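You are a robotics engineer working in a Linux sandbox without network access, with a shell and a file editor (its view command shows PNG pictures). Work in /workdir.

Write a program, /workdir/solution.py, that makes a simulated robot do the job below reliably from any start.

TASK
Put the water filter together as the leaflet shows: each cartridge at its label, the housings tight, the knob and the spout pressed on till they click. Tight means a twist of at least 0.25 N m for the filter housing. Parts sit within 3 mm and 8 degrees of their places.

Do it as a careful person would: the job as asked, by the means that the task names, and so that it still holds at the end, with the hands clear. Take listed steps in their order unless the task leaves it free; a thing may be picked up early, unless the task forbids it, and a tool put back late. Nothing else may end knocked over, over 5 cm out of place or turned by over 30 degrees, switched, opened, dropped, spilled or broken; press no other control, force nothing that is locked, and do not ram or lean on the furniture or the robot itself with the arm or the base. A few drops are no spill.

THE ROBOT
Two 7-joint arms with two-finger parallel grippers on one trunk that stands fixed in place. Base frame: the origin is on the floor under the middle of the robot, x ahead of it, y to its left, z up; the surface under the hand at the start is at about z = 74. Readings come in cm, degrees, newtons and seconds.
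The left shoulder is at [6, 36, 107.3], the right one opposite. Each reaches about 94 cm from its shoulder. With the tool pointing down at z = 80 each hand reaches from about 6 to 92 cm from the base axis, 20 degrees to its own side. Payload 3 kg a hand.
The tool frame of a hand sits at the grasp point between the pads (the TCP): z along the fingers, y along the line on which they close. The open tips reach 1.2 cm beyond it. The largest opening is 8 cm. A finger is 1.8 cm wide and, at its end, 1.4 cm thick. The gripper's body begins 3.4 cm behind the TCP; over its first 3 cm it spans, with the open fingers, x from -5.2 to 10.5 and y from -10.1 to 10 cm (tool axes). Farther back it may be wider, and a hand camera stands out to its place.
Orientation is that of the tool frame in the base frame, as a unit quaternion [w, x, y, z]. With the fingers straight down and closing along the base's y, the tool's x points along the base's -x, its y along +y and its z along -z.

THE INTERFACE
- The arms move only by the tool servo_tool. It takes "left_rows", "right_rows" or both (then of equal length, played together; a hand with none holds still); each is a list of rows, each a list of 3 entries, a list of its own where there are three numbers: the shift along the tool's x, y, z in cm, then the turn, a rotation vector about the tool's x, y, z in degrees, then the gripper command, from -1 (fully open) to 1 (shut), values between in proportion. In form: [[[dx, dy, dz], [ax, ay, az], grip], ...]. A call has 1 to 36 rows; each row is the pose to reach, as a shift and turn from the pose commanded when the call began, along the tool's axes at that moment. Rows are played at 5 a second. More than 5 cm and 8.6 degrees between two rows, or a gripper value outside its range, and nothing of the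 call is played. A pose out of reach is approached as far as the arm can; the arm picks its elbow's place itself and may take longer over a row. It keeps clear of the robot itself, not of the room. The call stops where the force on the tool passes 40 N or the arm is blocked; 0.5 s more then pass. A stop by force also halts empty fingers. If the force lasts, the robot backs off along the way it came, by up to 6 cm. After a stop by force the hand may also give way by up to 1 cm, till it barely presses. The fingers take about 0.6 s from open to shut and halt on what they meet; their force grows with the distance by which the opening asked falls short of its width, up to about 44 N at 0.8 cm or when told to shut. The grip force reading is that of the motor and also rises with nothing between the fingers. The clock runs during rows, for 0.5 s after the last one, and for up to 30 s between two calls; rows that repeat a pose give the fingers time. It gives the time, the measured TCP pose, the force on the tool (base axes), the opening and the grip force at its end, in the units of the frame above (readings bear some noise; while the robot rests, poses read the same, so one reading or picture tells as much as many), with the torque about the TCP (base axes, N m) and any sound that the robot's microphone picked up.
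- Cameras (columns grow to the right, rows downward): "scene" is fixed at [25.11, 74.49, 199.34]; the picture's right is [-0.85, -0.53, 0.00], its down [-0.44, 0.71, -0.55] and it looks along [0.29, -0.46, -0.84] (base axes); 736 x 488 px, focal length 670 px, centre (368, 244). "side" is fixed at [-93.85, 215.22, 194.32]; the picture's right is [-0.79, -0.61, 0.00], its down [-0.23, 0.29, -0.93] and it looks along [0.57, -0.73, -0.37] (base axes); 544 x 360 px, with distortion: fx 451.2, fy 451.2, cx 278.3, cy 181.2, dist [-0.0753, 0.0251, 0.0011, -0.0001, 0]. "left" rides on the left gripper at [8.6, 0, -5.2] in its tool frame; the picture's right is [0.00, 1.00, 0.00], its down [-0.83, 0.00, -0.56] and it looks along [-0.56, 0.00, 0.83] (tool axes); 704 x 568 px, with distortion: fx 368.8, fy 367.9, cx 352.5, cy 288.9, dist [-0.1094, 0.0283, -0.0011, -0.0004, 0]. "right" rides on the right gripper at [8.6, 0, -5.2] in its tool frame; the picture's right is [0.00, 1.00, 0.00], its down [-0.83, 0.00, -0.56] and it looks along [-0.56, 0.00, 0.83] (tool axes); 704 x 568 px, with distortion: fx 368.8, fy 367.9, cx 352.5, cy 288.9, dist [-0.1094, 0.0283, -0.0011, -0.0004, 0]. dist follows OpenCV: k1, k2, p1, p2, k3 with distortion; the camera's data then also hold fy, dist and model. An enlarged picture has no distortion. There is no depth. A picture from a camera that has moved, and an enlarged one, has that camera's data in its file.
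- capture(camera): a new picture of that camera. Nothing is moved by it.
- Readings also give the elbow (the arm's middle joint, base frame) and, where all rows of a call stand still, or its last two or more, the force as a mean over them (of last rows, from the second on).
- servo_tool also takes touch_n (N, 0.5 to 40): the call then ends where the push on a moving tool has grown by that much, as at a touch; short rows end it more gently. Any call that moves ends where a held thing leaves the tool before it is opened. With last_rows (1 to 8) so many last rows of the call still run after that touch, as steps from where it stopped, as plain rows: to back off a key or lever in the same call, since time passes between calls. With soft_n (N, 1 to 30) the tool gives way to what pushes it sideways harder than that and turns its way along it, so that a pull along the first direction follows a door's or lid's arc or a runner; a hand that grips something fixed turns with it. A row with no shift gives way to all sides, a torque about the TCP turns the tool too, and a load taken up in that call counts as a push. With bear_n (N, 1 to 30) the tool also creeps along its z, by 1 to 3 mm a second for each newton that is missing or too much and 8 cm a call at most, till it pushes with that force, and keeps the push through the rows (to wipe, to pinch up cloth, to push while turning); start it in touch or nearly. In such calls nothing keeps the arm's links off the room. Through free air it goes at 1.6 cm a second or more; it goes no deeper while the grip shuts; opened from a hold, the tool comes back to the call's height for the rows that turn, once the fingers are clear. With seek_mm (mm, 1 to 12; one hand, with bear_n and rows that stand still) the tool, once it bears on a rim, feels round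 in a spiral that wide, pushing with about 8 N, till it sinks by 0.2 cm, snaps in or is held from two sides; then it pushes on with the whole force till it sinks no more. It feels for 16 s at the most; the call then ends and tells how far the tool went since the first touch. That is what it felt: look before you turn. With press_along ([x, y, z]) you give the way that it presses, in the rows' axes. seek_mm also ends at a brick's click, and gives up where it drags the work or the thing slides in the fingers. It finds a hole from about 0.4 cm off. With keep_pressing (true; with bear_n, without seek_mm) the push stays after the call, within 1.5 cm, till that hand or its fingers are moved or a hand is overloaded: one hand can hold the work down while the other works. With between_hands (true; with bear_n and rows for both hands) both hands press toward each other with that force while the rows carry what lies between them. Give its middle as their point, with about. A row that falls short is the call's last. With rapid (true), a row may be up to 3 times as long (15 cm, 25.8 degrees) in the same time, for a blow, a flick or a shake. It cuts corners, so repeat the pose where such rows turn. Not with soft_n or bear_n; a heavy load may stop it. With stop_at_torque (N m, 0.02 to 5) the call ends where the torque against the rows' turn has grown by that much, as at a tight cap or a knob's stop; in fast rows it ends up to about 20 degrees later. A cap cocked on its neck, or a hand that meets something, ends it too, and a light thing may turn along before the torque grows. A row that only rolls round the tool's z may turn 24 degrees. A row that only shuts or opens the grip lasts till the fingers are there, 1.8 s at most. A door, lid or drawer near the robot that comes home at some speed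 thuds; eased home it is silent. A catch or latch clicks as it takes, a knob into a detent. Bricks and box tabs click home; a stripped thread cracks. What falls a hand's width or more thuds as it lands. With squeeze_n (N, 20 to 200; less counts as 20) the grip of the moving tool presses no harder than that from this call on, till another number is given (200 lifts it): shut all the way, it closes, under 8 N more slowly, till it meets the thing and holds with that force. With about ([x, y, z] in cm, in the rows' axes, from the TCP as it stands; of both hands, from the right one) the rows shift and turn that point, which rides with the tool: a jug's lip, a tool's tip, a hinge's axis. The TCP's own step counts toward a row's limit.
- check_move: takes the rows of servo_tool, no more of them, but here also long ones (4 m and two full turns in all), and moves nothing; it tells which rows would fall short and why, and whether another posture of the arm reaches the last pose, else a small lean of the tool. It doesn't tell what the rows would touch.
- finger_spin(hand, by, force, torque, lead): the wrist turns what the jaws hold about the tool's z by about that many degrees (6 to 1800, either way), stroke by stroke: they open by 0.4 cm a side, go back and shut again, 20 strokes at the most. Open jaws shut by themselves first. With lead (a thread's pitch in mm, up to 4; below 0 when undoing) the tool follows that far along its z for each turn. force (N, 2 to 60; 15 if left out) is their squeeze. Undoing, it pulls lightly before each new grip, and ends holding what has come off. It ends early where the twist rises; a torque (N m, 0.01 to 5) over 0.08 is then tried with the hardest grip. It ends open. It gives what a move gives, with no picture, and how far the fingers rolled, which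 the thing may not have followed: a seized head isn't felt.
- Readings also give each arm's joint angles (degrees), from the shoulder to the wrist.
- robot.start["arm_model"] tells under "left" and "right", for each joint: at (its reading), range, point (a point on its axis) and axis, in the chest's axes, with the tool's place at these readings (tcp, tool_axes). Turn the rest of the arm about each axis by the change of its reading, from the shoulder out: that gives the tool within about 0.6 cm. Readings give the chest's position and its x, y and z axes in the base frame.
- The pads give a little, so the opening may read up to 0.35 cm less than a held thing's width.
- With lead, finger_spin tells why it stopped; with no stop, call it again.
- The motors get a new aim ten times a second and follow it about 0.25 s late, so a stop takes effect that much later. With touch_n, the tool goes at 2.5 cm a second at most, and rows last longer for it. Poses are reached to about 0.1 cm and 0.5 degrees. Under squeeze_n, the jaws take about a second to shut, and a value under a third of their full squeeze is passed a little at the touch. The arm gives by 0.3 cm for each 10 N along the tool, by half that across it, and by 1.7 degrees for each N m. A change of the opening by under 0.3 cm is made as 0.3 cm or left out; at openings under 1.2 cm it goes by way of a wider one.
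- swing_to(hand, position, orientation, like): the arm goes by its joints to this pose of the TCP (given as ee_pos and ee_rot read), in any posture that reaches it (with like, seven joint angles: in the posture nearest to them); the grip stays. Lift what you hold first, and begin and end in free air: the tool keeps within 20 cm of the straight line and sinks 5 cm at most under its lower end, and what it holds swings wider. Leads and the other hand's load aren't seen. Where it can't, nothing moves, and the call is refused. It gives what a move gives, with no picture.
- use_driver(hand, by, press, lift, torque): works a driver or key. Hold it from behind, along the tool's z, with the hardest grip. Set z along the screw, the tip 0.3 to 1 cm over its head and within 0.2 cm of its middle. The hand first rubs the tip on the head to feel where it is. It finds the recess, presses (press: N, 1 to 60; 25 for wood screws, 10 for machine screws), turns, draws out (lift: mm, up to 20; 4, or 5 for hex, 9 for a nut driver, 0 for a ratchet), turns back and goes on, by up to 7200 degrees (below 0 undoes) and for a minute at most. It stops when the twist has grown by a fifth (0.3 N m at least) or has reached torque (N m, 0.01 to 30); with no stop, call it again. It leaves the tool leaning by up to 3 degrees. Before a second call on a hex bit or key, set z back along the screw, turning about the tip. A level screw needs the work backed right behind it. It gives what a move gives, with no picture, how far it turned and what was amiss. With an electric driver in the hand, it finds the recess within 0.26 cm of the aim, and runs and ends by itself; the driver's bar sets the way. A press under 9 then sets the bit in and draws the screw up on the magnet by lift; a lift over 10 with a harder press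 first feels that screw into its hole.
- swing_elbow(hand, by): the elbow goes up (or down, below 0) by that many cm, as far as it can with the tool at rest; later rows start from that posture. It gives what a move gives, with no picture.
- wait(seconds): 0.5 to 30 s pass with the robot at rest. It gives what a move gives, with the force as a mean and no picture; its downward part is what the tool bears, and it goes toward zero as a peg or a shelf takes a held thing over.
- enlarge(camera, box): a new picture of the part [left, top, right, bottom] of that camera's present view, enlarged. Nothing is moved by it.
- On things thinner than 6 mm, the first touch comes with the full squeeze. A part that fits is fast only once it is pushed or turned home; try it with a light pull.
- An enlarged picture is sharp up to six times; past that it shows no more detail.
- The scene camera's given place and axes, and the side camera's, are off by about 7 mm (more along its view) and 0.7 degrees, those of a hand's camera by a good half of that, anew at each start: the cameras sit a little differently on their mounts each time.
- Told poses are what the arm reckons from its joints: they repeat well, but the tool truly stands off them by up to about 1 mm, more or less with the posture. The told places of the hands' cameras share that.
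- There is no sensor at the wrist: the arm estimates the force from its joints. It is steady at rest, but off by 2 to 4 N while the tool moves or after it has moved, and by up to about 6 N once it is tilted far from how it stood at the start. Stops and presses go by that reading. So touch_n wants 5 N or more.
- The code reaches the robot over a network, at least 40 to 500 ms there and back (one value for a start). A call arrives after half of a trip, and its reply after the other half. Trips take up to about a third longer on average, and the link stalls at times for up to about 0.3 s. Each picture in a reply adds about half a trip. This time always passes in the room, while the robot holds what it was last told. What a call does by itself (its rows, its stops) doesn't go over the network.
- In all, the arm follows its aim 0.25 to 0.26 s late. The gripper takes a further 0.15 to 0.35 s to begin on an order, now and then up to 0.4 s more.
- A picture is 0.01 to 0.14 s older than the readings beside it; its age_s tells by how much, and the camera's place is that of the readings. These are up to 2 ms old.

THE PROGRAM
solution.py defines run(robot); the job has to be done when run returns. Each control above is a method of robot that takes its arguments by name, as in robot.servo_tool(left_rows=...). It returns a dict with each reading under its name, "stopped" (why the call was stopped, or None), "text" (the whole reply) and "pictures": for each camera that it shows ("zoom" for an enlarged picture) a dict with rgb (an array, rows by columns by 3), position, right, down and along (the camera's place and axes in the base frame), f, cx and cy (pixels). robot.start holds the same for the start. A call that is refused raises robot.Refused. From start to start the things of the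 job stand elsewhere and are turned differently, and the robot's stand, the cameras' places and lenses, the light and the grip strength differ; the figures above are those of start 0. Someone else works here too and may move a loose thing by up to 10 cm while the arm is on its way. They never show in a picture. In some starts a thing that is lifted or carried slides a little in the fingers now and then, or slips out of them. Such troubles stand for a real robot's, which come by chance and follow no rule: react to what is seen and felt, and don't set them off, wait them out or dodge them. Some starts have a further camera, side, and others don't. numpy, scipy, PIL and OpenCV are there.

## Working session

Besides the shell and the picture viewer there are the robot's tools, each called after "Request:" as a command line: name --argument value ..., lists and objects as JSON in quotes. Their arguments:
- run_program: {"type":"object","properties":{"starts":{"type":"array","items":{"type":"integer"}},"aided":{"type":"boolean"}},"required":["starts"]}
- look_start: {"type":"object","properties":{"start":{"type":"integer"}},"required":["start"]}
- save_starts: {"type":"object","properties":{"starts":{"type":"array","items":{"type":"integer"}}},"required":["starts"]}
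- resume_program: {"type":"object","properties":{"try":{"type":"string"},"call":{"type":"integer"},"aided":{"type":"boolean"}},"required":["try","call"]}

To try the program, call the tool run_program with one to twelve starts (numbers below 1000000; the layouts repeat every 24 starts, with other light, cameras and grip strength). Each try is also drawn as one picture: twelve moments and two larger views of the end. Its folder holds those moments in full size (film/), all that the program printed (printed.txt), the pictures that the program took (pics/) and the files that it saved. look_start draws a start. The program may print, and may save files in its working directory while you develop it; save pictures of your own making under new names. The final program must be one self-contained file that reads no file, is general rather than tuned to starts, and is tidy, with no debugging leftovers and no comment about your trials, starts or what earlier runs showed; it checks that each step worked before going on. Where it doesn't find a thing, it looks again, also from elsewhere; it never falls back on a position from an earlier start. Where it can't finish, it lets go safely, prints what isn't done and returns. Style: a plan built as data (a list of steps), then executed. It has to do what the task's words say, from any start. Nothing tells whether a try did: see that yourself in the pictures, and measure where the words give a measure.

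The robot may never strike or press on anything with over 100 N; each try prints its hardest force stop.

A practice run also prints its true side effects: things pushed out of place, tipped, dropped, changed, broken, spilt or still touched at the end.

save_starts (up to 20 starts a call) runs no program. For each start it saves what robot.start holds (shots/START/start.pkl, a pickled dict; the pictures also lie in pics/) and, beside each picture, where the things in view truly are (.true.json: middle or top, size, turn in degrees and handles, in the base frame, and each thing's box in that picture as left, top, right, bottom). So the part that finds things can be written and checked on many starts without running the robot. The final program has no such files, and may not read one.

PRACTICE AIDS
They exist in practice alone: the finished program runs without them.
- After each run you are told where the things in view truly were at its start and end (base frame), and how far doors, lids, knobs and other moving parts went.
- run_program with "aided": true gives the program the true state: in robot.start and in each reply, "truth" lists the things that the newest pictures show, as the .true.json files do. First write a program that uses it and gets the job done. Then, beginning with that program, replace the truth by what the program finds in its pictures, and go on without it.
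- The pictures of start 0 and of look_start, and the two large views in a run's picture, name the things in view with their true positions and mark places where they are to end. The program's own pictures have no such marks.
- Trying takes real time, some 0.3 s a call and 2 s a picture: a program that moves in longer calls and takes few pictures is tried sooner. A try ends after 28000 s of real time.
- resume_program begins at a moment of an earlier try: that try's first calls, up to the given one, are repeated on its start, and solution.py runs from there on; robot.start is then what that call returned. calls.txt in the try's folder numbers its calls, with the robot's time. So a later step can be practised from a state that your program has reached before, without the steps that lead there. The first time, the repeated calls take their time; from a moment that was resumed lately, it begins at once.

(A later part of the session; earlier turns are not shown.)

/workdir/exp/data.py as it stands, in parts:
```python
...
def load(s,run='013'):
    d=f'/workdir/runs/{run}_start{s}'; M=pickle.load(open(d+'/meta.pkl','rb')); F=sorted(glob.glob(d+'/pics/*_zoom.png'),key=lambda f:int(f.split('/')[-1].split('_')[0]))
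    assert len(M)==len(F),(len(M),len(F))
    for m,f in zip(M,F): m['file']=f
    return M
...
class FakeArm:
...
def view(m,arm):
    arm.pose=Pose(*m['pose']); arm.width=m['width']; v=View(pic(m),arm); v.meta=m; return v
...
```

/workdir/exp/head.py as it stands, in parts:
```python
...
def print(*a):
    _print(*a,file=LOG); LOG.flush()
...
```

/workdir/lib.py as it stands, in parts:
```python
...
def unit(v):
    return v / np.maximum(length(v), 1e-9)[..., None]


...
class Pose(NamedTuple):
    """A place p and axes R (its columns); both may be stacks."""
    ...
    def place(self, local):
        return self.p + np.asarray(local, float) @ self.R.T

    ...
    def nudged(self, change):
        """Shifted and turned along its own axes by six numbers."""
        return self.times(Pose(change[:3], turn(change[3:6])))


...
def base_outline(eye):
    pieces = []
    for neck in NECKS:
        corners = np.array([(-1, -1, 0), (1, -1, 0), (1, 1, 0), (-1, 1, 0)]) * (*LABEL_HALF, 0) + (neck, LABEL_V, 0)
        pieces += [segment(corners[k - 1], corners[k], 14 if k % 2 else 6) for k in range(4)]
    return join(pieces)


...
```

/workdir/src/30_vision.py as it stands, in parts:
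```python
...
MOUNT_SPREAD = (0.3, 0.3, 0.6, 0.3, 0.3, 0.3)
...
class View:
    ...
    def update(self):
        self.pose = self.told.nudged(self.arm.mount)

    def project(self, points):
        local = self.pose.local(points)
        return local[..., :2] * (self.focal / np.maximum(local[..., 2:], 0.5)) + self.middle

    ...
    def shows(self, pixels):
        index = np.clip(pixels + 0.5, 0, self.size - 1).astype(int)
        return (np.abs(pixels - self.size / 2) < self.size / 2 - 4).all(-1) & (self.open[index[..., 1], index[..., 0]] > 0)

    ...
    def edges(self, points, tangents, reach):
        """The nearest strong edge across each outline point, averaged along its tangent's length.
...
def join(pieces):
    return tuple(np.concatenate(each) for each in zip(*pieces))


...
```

```bash
cd /workdir/exp; export OMP_NUM_THREADS=1 OPENBLAS_NUM_THREADS=1; cat > t3.py <<'E'
from data import *
from scipy.optimize import least_squares
CAL=pickle.load(open('cal.pkl','rb'))
for s in range(24,36):
  for h in ('left','right'):
    M=load(s); a=FakeArm(h); a.mount,a.white,b=CAL[s,h]; b=Pose(*b); m0=a.mount.copy()
    V=[view(m,a) for m in M if m['hand']==h and m['tag'] in('first','base')]
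    P0,T0=base_outline(0); obs=[]; out=np.cross(unit(T0),Z); lab=np.repeat([-1,0,1],40)
    for v in V:
        P=b.place(P0); T=T0@b.R.T; o,ac,st=v.edges(P,T,.15); q=v.project(P+ac*o[:,None]); r=unit(v.project(P+T)-v.project(P)); obs.append((q,np.c_[-r[:,1],r[:,0]],v.shows(q)&(st>.1),v.focal))
    def res(x,w):
        a.mount=x[:6]; B=b.nudged(np.r_[x[6:9],0,0,x[9]]); R=[]
        for v,(q,n,ok,f) in zip(V,obs):
            v.update(); v.focal=f*(1+x[10]/100); R.append((((v.project(B.place(P0+out*x[12]+np.outer(lab*x[11],X)))-q)*n).sum(1))[ok])
        return np.concatenate(R+[x[:6]/MOUNT_SPREAD*.3,x[10:]*w])
    o=[]
    for w in ((99,999,0),(0,999,0),(99,0,0)):
        r=least_squares(res,np.r_[m0,np.zeros(7)],args=(np.array(w),),loss='soft_l1',f_scale=.3); o.append('rms %.3f z %.2f f %.2f sp %.3f g %.3f'%(np.std(r.fun),b.p[2]+r.x[8]-77.5,*r.x[10:]))
    print(s,h[0],' | '.join(o))
E
python3 t3.py
```

```text
24 l rms 0.146 z -0.07 f 0.00 sp 0.000 g -0.004 | rms 0.146 z -0.07 f 0.01 sp 0.000 g -0.004 | rms 0.143 z -0.07 f -0.00 sp 0.017 g -0.002
24 r rms 0.180 z 0.16 f -0.00 sp 0.000 g -0.023 | rms 0.162 z 0.17 f -0.57 sp 0.000 g -0.023 | rms 0.178 z 0.17 f -0.00 sp 0.016 g -0.021
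25 l rms 0.200 z 0.17 f 0.00 sp 0.000 g -0.006 | rms 0.200 z 0.17 f 0.01 sp 0.000 g -0.006 | rms 0.199 z 0.17 f -0.00 sp 0.014 g -0.004
25 r rms 0.193 z 0.17 f -0.00 sp 0.000 g -0.019 | rms 0.190 z 0.17 f -0.33 sp 0.000 g -0.019 | rms 0.189 z 0.16 f -0.00 sp 0.019 g -0.016
26 l rms 0.138 z -0.00 f -0.00 sp 0.000 g -0.019 | rms 0.138 z -0.00 f -0.03 sp 0.000 g -0.019 | rms 0.129 z -0.00 f -0.00 sp 0.022 g -0.015
26 r rms 0.158 z 0.03 f -0.00 sp 0.000 g -0.011 | rms 0.157 z 0.03 f -0.10 sp 0.000 g -0.010 | rms 0.155 z 0.03 f -0.00 sp 0.017 g -0.008
27 l rms 0.138 z -0.03 f -0.00 sp 0.000 g 0.002 | rms 0.138 z -0.03 f -0.02 sp 0.000 g 0.002 | rms 0.132 z -0.03 f -0.00 sp 0.021 g 0.006
27 r rms 0.164 z 0.02 f -0.00 sp 0.000 g -0.004 | rms 0.164 z 0.02 f -0.07 sp 0.000 g -0.004 | rms 0.156 z 0.02 f -0.00 sp 0.025 g -0.001
28 l rms 0.116 z -0.05 f -0.00 sp 0.000 g -0.007 | rms 0.113 z -0.05 f -0.17 sp 0.000 g -0.007 | rms 0.111 z -0.05 f -0.00 sp 0.016 g -0.005
28 r rms 0.151 z 0.04 f -0.00 sp 0.000 g -0.004 | rms 0.151 z 0.04 f -0.07 sp 0.000 g -0.004 | rms 0.148 z 0.04 f -0.00 sp 0.013 g -0.002
29 l rms 0.132 z 0.03 f -0.00 sp 0.000 g -0.016 | rms 0.128 z 0.04 f -0.24 sp 0.000 g -0.016 | rms 0.129 z 0.03 f -0.00 sp 0.014 g -0.014
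29 r rms 0.174 z -0.06 f -0.00 sp 0.000 g -0.011 | rms 0.173 z -0.06 f -0.10 sp 0.000 g -0.011 | rms 0.171 z -0.07 f -0.00 sp 0.017 g -0.008
30 l rms 0.186 z 0.14 f -0.00 sp 0.000 g -0.023 | rms 0.185 z 0.14 f -0.16 sp 0.000 g -0.023 | rms 0.180 z 0.15 f -0.00 sp 0.025 g -0.019
30 r rms 0.185 z 0.03 f -0.00 sp 0.000 g -0.016 | rms 0.186 z 0.03 f -0.15 sp 0.000 g -0.016 | rms 0.180 z 0.03 f -0.00 sp 0.018 g -0.013
31 l rms 0.112 z 0.02 f -0.00 sp 0.000 g 0.000 | rms 0.111 z 0.02 f -0.14 sp 0.000 g 0.000 | rms 0.100 z 0.02 f -0.00 sp 0.024 g 0.004
31 r rms 0.194 z 0.01 f -0.00 sp 0.000 g -0.011 | rms 0.191 z 0.02 f -0.27 sp 0.000 g -0.011 | rms 0.193 z 0.01 f -0.00 sp 0.013 g -0.009
32 l rms 0.187 z 0.01 f -0.00 sp 0.000 g -0.021 | rms 0.174 z 0.01 f -0.59 sp 0.000 g -0.020 | rms 0.181 z 0.02 f -0.00 sp 0.030 g -0.016
32 r rms 0.178 z 0.03 f -0.00 sp 0.000 g -0.010 | rms 0.179 z 0.04 f -0.19 sp 0.000 g -0.010 | rms 0.172 z 0.03 f -0.00 sp 0.018 g -0.007
33 l rms 0.135 z -0.16 f -0.00 sp 0.000 g -0.014 | rms 0.133 z -0.16 f -0.21 sp 0.000 g -0.014 | rms 0.133 z -0.16 f -0.00 sp 0.013 g -0.012
33 r rms 0.172 z 0.02 f -0.00 sp 0.000 g -0.011 | rms 0.172 z 0.02 f -0.19 sp 0.000 g -0.011 | rms 0.166 z 0.02 f -0.00 sp 0.021 g -0.008
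34 l rms 0.207 z -0.04 f -0.00 sp 0.000 g -0.024 | rms 0.209 z -0.03 f -0.19 sp 0.000 g -0.024 | rms 0.206 z -0.03 f -0.00 sp 0.014 g -0.022
34 r rms 0.169 z 0.08 f -0.00 sp 0.000 g -0.023 | rms 0.168 z 0.08 f -0.12 sp 0.000 g -0.023 | rms 0.165 z 0.08 f -0.00 sp 0.017 g -0.020
35 l rms 0.134 z 0.10 f -0.00 sp 0.000 g -0.006 | rms 0.133 z 0.10 f -0.20 sp 0.000 g -0.006 | rms 0.127 z 0.10 f -0.00 sp 0.020 g -0.003
35 r rms 0.242 z 0.04 f -0.00 sp 0.000 g -0.010 | rms 0.241 z 0.04 f -0.20 sp 0.000 g -0.010 | rms 0.237 z 0.04 f -0.00 sp 0.022 g -0.006
```

```bash
cd /workdir && ls -la . src exp runs
```

```text
.:
total 104
drwxr-xr-x  9 agent agent  4096 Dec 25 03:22 .
drwxr-xr-x 22 root  root   4096 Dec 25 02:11 ..
-rwxr-xr-x  1 agent agent   113 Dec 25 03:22 build.sh
drwxr-xr-x  2 agent agent  4096 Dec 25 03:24 exp
-rw-r--r--  1 agent agent 26941 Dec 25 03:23 lib.py
-rw-r--r--  1 agent agent   464 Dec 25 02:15 m.py
drwxr-xr-x  2 agent agent  4096 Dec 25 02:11 pics
drwxr-xr-x 33 agent agent  4096 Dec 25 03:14 runs
drwxr-xr-x 14 agent agent  4096 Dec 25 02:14 shots
-rw-r--r--  1 agent agent 26941 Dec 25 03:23 solution.py
drwxr-xr-x  2 agent agent  4096 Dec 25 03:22 src
drwxr-xr-x  3 agent agent  4096 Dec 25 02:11 start0
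drwxr-xr-x  2 agent agent  4096 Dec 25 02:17 v

exp:
total 72
drwxr-xr-x 2 agent agent 4096 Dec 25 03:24 .
drwxr-xr-x 9 agent agent 4096 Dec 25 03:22 ..
-rw-r--r-- 1 agent agent 7079 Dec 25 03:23 cal.pkl
-rw-r--r-- 1 agent agent  833 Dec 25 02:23 corners.py
-rw-r--r-- 1 agent agent 1603 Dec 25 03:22 data.py
-rw-r--r-- 1 agent agent 4951 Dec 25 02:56 e12.py
-rw-r--r-- 1 agent agent 3243 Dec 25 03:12 e13.py
-rw-r--r-- 1 agent agent 2864 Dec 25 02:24 fitbase.py
-rw-r--r-- 1 agent agent 3060 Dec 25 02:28 fitbase2.py
-rw-r--r-- 1 agent agent 4054 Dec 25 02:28 geo.py
-rw-r--r-- 1 agent agent  999 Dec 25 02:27 hand.py
-rw-r--r-- 1 agent agent 3770 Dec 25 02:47 head.py
-rw-r--r-- 1 agent agent  638 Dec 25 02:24 pick.py
-rw-r--r-- 1 agent agent  738 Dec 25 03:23 t2.py
-rw-r--r-- 1 agent agent 1213 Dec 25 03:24 t3.py
-rw-r--r-- 1 agent agent  810 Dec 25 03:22 t_base.py

runs:
total 132
drwxr-xr-x 33 agent agent 4096 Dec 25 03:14 .
drwxr-xr-x  9 agent agent 4096 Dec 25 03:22 ..
drwxr-xr-x  4 agent agent 4096 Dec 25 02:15 002_start0
drwxr-xr-x  4 agent agent 4096 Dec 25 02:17 003_start3
drwxr-xr-x  4 agent agent 4096 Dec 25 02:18 004_start3
drwxr-xr-x  4 agent agent 4096 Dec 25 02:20 005_start3
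drwxr-xr-x  4 agent agent 4096 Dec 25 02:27 006_start3
drwxr-xr-x  4 agent agent 4096 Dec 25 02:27 006_start6
drwxr-xr-x  4 agent agent 4096 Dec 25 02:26 006_start8
drwxr-xr-x  4 agent agent 4096 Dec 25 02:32 007_start6
drwxr-xr-x  4 agent agent 4096 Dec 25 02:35 008_start10
drwxr-xr-x  4 agent agent 4096 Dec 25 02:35 008_start7
drwxr-xr-x  4 agent agent 4096 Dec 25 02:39 009_start7
drwxr-xr-x  4 agent agent 4096 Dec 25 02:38 009_start8
drwxr-xr-x  4 agent agent 4096 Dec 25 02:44 010_start7
drwxr-xr-x  4 agent agent 4096 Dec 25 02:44 010_start8
drwxr-xr-x  4 agent agent 4096 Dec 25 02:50 011_start7
drwxr-xr-x  4 agent agent 4096 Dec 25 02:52 011_start8
drwxr-xr-x  4 agent agent 4096 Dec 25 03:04 012_start6
drwxr-xr-x  4 agent agent 4096 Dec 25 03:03 012_start7
drwxr-xr-x  4 agent agent 4096 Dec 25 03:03 012_start8
drwxr-xr-x  4 agent agent 4096 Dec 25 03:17 013_start24
drwxr-xr-x  4 agent agent 4096 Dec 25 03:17 013_start25
drwxr-xr-x  4 agent agent 4096 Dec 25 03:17 013_start26
drwxr-xr-x  4 agent agent 4096 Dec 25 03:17 013_start27
drwxr-xr-x  4 agent agent 4096 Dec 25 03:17 013_start28
drwxr-xr-x  4 agent agent 4096 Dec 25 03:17 013_start29
drwxr-xr-x  4 agent agent 4096 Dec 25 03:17 013_start30
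drwxr-xr-x  4 agent agent 4096 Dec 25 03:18 013_start31
drwxr-xr-x  4 agent agent 4096 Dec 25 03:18 013_start32
drwxr-xr-x  4 agent agent 4096 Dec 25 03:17 013_start33
drwxr-xr-x  4 agent agent 4096 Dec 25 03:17 013_start34
drwxr-xr-x  4 agent agent 4096 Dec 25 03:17 013_start35

src:
total 44
drwxr-xr-x 2 agent agent  4096 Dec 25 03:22 .
drwxr-xr-x 9 agent agent  4096 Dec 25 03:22 ..
-rw-r--r-- 1 agent agent   602 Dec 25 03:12 00_head.py
-rw-r--r-- 1 agent agent  3133 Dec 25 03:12 10_geometry.py
-rw-r--r-- 1 agent agent 11219 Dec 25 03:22 20_arm.py
-rw-r--r-- 1 agent agent  9997 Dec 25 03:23 30_vision.py
-rw-r--r-- 1 agent agent  1990 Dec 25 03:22 40_base.py
```

```bash
cd /workdir && cat src/00_head.py src/10_geometry.py src/20_arm.py
```

```text
"""Puts the three-stage water filter together as its leaflet shows.

The hand cameras are calibrated on the base's labels, the table is surveyed, and the steps of
PLAN are carried out in order. Each part is found, stood upright if need be, fitted and looked
at again. Lengths are in cm, angles in degrees and forces in N, all in the robot's base frame.
"""
from dataclasses import dataclass, field, replace
from itertools import combinations, product
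from typing import NamedTuple

import cv2
import numpy as np
from scipy.ndimage import gaussian_filter1d
from scipy.spatial.transform import Rotation


# ------------------------------------------------------------------------------------ geometry

X, Y, Z = np.eye(3)
DOWN = np.diag([-1.0, 1.0, -1.0])


class Setback(Exception):
    """A step did not go as planned; it may work after a new look."""


def length(v):
    return np.linalg.norm(v, axis=-1)


def unit(v):
    return v / np.maximum(length(v), 1e-9)[..., None]


def turn(vector):
    """The rotation matrix of a rotation vector."""
    return Rotation.from_rotvec(vector, degrees=True).as_matrix()


def turn_vector(matrix):
    return Rotation.from_matrix(matrix).as_rotvec(degrees=True)


def angle_between(a, b):
    return np.degrees(np.arctan2(length(np.cross(a, b)), np.sum(a * b, axis=-1)))


def swing(a, b):
    """The shortest rotation that takes direction a to direction b."""
    return turn(unit(np.cross(a, b) + 1e-8 * X) * angle_between(a, b))


def heading(degrees):
    return np.array([np.cos(np.radians(degrees)), np.sin(np.radians(degrees)), 0.0])


def bearing(v):
    return np.degrees(np.arctan2(v[..., 1], v[..., 0]))


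def wrap(degrees, middle=0.0):
    return (degrees - middle + 180) % 360 - 180 + middle


def lattice(*axes):
    return np.array(list(product(*axes)), float)


class Pose(NamedTuple):
    """A place p and axes R (its columns); both may be stacks."""
    p: np.ndarray
    R: np.ndarray

    def place(self, local):
        return self.p + np.asarray(local, float) @ self.R.T

    def local(self, points):
        return (points - self.p) @ self.R

    def times(self, other):
        return Pose(self.place(other.p), self.R @ other.R)

    def inverse(self):
        return Pose(-self.p @ self.R, self.R.T)

    def shifted(self, shift):
        return Pose(self.p + shift, self.R)

    def nudged(self, change):
        """Shifted and turned along its own axes by six numbers."""
        return self.times(Pose(change[:3], turn(change[3:6])))


def level(x, y, z, yaw=0.0):
    return Pose(np.array([x, y, z], float), turn(yaw * Z))


def stack(poses):
    return Pose(np.array([pose.p for pose in poses]), np.array([pose.R for pose in poses]))


class Cylinder(NamedTuple):
    centre: np.ndarray
    axis: np.ndarray
    radius: float
    half: float

    def distance(self, points):
        offset = points - self.centre
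        along = offset @ self.axis
        side = np.sqrt(np.maximum((offset ** 2).sum(-1) - along ** 2, 0)) - self.radius
        end = np.abs(along) - self.half
        return np.hypot(np.maximum(side, 0), np.maximum(end, 0)) + np.minimum(np.maximum(side, end), 0)


class Box(NamedTuple):
    pose: Pose
    half: tuple

    def distance(self, points):
        out = np.abs(self.pose.local(points)) - self.half
        return length(np.maximum(out, 0)) + np.minimum(out.max(-1), 0)


def block(pose, low, high):
    """The box between two corners that are given in the axes of pose."""
    low, high = np.array(low, float), np.array(high, float)
    return Box(Pose(pose.place((low + high) / 2), pose.R), (high - low) / 2)


def rod(start, end, radius):
    return Cylinder((start + end) / 2, unit(end - start), radius, length(end - start) / 2)


# ---------------------------------------------------------------------------------------- arms

FULL_OPENING = 8.0
TIP = 1.2
CAMERA_PLACE = np.array([8.6, 0.0, -5.2])
CAMERA_LEAN = 34.2


def finger_balls(opening):
    """Both fingers as balls (x, y, z, radius) in the tool's axes; a radius includes its margin."""
    balls = []
    for z, x, side, share in product(np.linspace(TIP, -3.4, 7), (-0.9, 0, 0.9), (-1, 1), (0, 0.5, 1)):
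        thickness = np.interp(-z, (0.9, 2.5), (1.5, 2.7))
        balls.append((x, side * (opening / 2 + share * thickness), z, 0.08 if z > -1 else 0.25))
    return np.array(balls)


def body_balls():
    """The gripper's body, its camera and the wrist's last link."""
    across = np.linspace(-9.5, 9.5, 13)
    return np.vstack([
        lattice((-1.3, 0, 1.3), across, (-4.2,), (1.3,)),
        lattice((-1.2, 1.2), across * 0.93, (-6.2, -9.2), (2.1,)),
        lattice((-4.6,), (-1.2, 0, 1.2), (-4.7, -6.2, -7.6), (1.3,)),
        lattice((8.7, 10.1), (-0.7, 0.7), (-6.0, -7.4), (1.6,)),
        [(7, 0, -7.8, 1.6), (5, 0, -8.8, 1.6)],
        lattice((0,), (-6.5, 6.5), (-12.5,), (4.2,)),
        lattice((0,), (0,), (-13, -17, -21, -25), (5.5,)),
    ])


BODY_BALLS = body_balls()


def twist_of(R):
    """The tool's turn about the vertical, counted from fingers down with the camera behind."""
    quaternion = Rotation.from_matrix(R @ DOWN).as_quat()
    return np.degrees(2 * np.arctan2(quaternion[..., 2], quaternion[..., 3]))


def tool_axes(twist, pitch=0.0):
    """Fingers down, turned by twist, their tips swung away from the camera's side by pitch."""
    return turn(twist * Z) @ turn(-pitch * Y) @ DOWN


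def viewpoint(target, distance, twist, slant):
    """The tool's pose from which its camera sees target, slanted from the vertical along twist."""
    R = tool_axes(twist, slant - CAMERA_LEAN)
    return Pose(target - R @ (CAMERA_PLACE + distance * turn(-CAMERA_LEAN * Y) @ Z), R)


class Chain:
    """An arm's kinematics, for many poses at once."""

    def __init__(self, start, name):
        model = start["arm_model"][name]
        chest = Pose(np.array(start["chest position"]), np.array(start["chest axes"]).T)
        self.at = np.array(model["at"])
        self.low, self.high = np.array(model["range"]).T
        self.points = chest.place(model["point"])
        self.axes = unit(np.array(model["axis"]) @ chest.R.T)
        self.tool = chest.times(Pose(np.array(model["tcp"]), np.array(model["tool_axes"]).T))

    def forward(self, angles):
        """The joints' places and axes and the tool's pose."""
        R, shift = np.tile(np.eye(3), (len(angles), 1, 1)), np.zeros((len(angles), 3))
        points, axes = [], []
        for point, axis, change in zip(self.points, self.axes, (angles - self.at).T):
            points.append(R @ point + shift)
            axes.append(R @ axis)
            R = R @ turn(np.outer(change, axis))
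            shift = points[-1] - R @ point
        return np.stack(points, 1), np.stack(axes, 1), Pose(R @ self.tool.p + shift, R @ self.tool.R)

    def twist(self, pose):
        """The pose's twist, on the side of the full turn that the last joint can reach."""
        return wrap(twist_of(pose.R), bearing(pose.p - self.points[0]) + 45)

    def solve(self, poses):
        """For a stack of poses: the joints' places and axes, elbow up, and the room left in the joints."""
        facing = bearing(poses.p - self.points[0])
        angles = np.tile([0.0, 25, 0, 110, 0, 45, 0], (len(facing), 1))
        angles[:, 0], angles[:, 6] = facing, facing - self.twist(poses)
        weights = np.array([1, 1, 0.15, 1, 1, 1, 1])
        for _ in range(16):
            points, axes, tool = self.forward(angles)
            error = np.hstack([(poses.p - tool.p) / 30, np.radians(turn_vector(poses.R @ tool.R.transpose(0, 2, 1)))])
            columns = np.concatenate([np.cross(axes, tool.p[:, None] - points) / 30, axes], 2) * weights[:, None]
            normal = columns.transpose(0, 2, 1) @ columns + 1e-3 * np.eye(6)
            change = np.degrees((columns @ np.linalg.solve(normal, error[..., None]))[..., 0]) * weights
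            change *= np.minimum(1, 25 / (np.abs(change).max(1, keepdims=True) + 1e-9))
            angles = np.clip(angles + change, self.low, self.high)
        room = np.minimum(angles - self.low, self.high - angles)
        room[:, 3] = angles[:, 3] - 38
        return points, axes, np.where(length(error) < 0.01, room.min(1), -1.0)


def link_balls(points, axes):
    """Forearm and wrist as balls in the base frame: their centres (poses x balls x 3) and radii."""
    elbow, wrist, across = points[:, 3], points[:, 5], axes[:, 5]
    centres = [wrist + share * (elbow - wrist) for share in (0, 0.2, 0.4, 0.6, 0.8, 1)]
    centres += [wrist + side * 6.5 * across + share * (elbow - wrist) for side in (-1, 1) for share in (0, 0.2)]
    return np.stack(centres, 1), np.array([6.5, 6.5, 7, 7.5, 7.5, 8, 6, 5.5, 6, 5.5])


def clearances(centres, radii, solids):
    """The gap between each set of balls and each solid (sets x solids), counted up to a few cm."""
    middle = centres.mean(1)
    extent = (length(centres - middle[:, None]) + radii).max(1)
    gaps = np.full((len(centres), len(solids)), 5.0)
    for k, solid in enumerate(solids):
        near = solid.distance(middle) < extent + 3
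        if near.any():
            gaps[near, k] = (solid.distance(centres[near]) - radii).min(1)
    return gaps


def carried(poses, balls):
    """Balls that ride with the tool, at each of its poses."""
    return poses.p[:, None] + balls[:, :3] @ poses.R.transpose(0, 2, 1), balls[:, 3]


class Arm:
    """One arm: its readings, its moves and its camera."""

    def __init__(self, robot, name):
        self.robot, self.name = robot, name
        self.side = 1 if name == "left" else -1
        self.chain = Chain(robot.start, name)
        self.reply = robot.start
        self.opening = FULL_OPENING
        self.held = None
        self.mount = np.zeros(6)
        self.white = np.zeros(3, np.float32)

    def read(self, what):
        return self.reply[f"{self.name}_{what}"]

    @property
    def pose(self):
        w, x, y, z = self.read("ee_rot")
        return Pose(np.array(self.read("ee_pos")), Rotation.from_quat([x, y, z, w]).as_matrix())

    @property
    def width(self):
        return self.read("gripper_width")

    def rows(self, poses):
        here, grip = self.pose, float(np.clip(1 - self.opening / 4, -1, 1))
        return {f"{self.name}_rows": [[here.local(pose.p).tolist(), turn_vector(here.R.T @ pose.R).tolist(), grip]
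                                      for pose in poses]}

    def play(self, poses, **options):
        """Plays poses as rows; tells whether the last one was reached without a stop."""
        for first in range(0, len(poses), 36):
            self.reply = self.robot.servo_tool(**self.rows(poses[first:first + 36]), **options)
            if self.reply["stopped"] or "out of reach" in self.reply["text"]:
                return False
        return True

    def between(self, start, goal, step, sweep):
        """Poses from start to goal; twist and lean change evenly, the way the wrist can go."""
        twists = [self.chain.twist(pose) for pose in (start, goal)]
        if length(turn_vector(start.R.T @ goal.R)) < 20:
            twists[1] = wrap(twists[1], twists[0])
        leans = [turn_vector(pose.R @ tool_axes(twist).T) for pose, twist in zip((start, goal), twists)]
        turning = np.hypot(twists[1] - twists[0], 1.2 * length(leans[1] - leans[0]))
        count = int(np.ceil(max(length(goal.p - start.p) / step, turning / sweep, 1)))
        return [Pose(start.p + share * (goal.p - start.p),
                     turn(leans[0] + share * (leans[1] - leans[0])) @ tool_axes(np.interp(share, (0, 1), twists)))
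                for share in np.arange(1, count + 1) / count]

    def along(self, way, step, sweep):
        return [pose for start, goal in zip(way, way[1:]) for pose in self.between(start, goal, step, sweep)]

    def line(self, goal, step=2.0, **options):
        return self.play(self.between(self.pose, goal, step, 6) + [goal], **options)

    def settle(self, goal):
        """Takes out what is left between the tool and its goal."""
        for _ in range(3):
            if length(self.pose.p - goal.p) > 0.035 or length(turn_vector(goal.R.T @ self.pose.R)) > 0.3:
                self.line(goal)

    def grip(self, opening, **options):
        self.opening = opening
        self.play([self.pose], **options)

    def pause(self, seconds=0.5):
        self.reply = self.robot.wait(seconds=seconds)

    def reaches(self, way):
        """Asks the robot whether it can follow these poses from where it stands."""
        poses = self.along([self.pose] + way, 25, 30)
        return len(poses) <= 36 and "hand would fall short" not in self.robot.check_move(**self.rows(poses))["text"]

    def gaps(self, poses, solids, opening):
        """For a stack of poses: the gaps of the fingers and of the rest, and the joints' room."""
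        points, axes, room = self.chain.solve(poses)
        fingers = clearances(*carried(poses, finger_balls(opening)), solids)
        rest = np.minimum(clearances(*carried(poses, BODY_BALLS), solids), clearances(*link_balls(points, axes), solids))
        return fingers, rest, room

    def route(self, start, goal, solids):
        """The lowest free way up, across and down, if need be by way of a place nearer the robot."""
        def slack(poses):
            poses = stack(poses)
            fingers, rest, room = self.gaps(poses, solids, max(self.width, self.opening))
            load = clearances(*carried(poses, self.held.balls()), solids) if self.held else fingers
            return np.where(room < 0, -9, np.minimum(np.minimum(fingers, load) - 1.2, rest - 0.7).min(1))

        allowed = np.minimum(slack([start, goal]) - 0.25, 0)
        if allowed[1] < -8:
            return None
        floor = min(start.p[2], goal.p[2])
        for detour, rise in product((None, 0.75, 0.55), (0, 3, 6, 10, 14, 19, 25, 32)):
            over = [Pose(np.append(pose.p[:2], max(pose.p[2], floor + rise)), pose.R) for pose in (start, goal)]
            middle = []
            if detour:
                hub = (over[0].p + over[1].p) / 2 * (1, 0.7, 1)
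                hub[0] = max(detour * hub[0], 42)
                middle = [Pose(hub, start.R), Pose(hub, goal.R)]
            legs = [[start, over[0]], [over[0], *middle, over[1]], [over[1], goal]]
            limits = (allowed[0] if allowed[0] > -8 else -99, 0, allowed[1])
            if all(slack(self.along(legs[k], 2.0, 8)).min() >= limits[k] for k in (1, 0, 2)):
                return [over[0], *middle, over[1], goal]
        return None

    def travel(self, goal, solids, step=4.0):
        """Goes to goal through free air."""
        way = self.route(self.pose, goal, solids)
        if way is None or not self.reaches(way):
            raise Setback(f"the {self.name} hand has no free way to {goal.p.round()}")
        if not self.play(self.along([self.pose] + way, step, 7.5) + [goal]):
            raise Setback(f"the {self.name} hand was stopped on its way: {self.reply['stopped']}")
```

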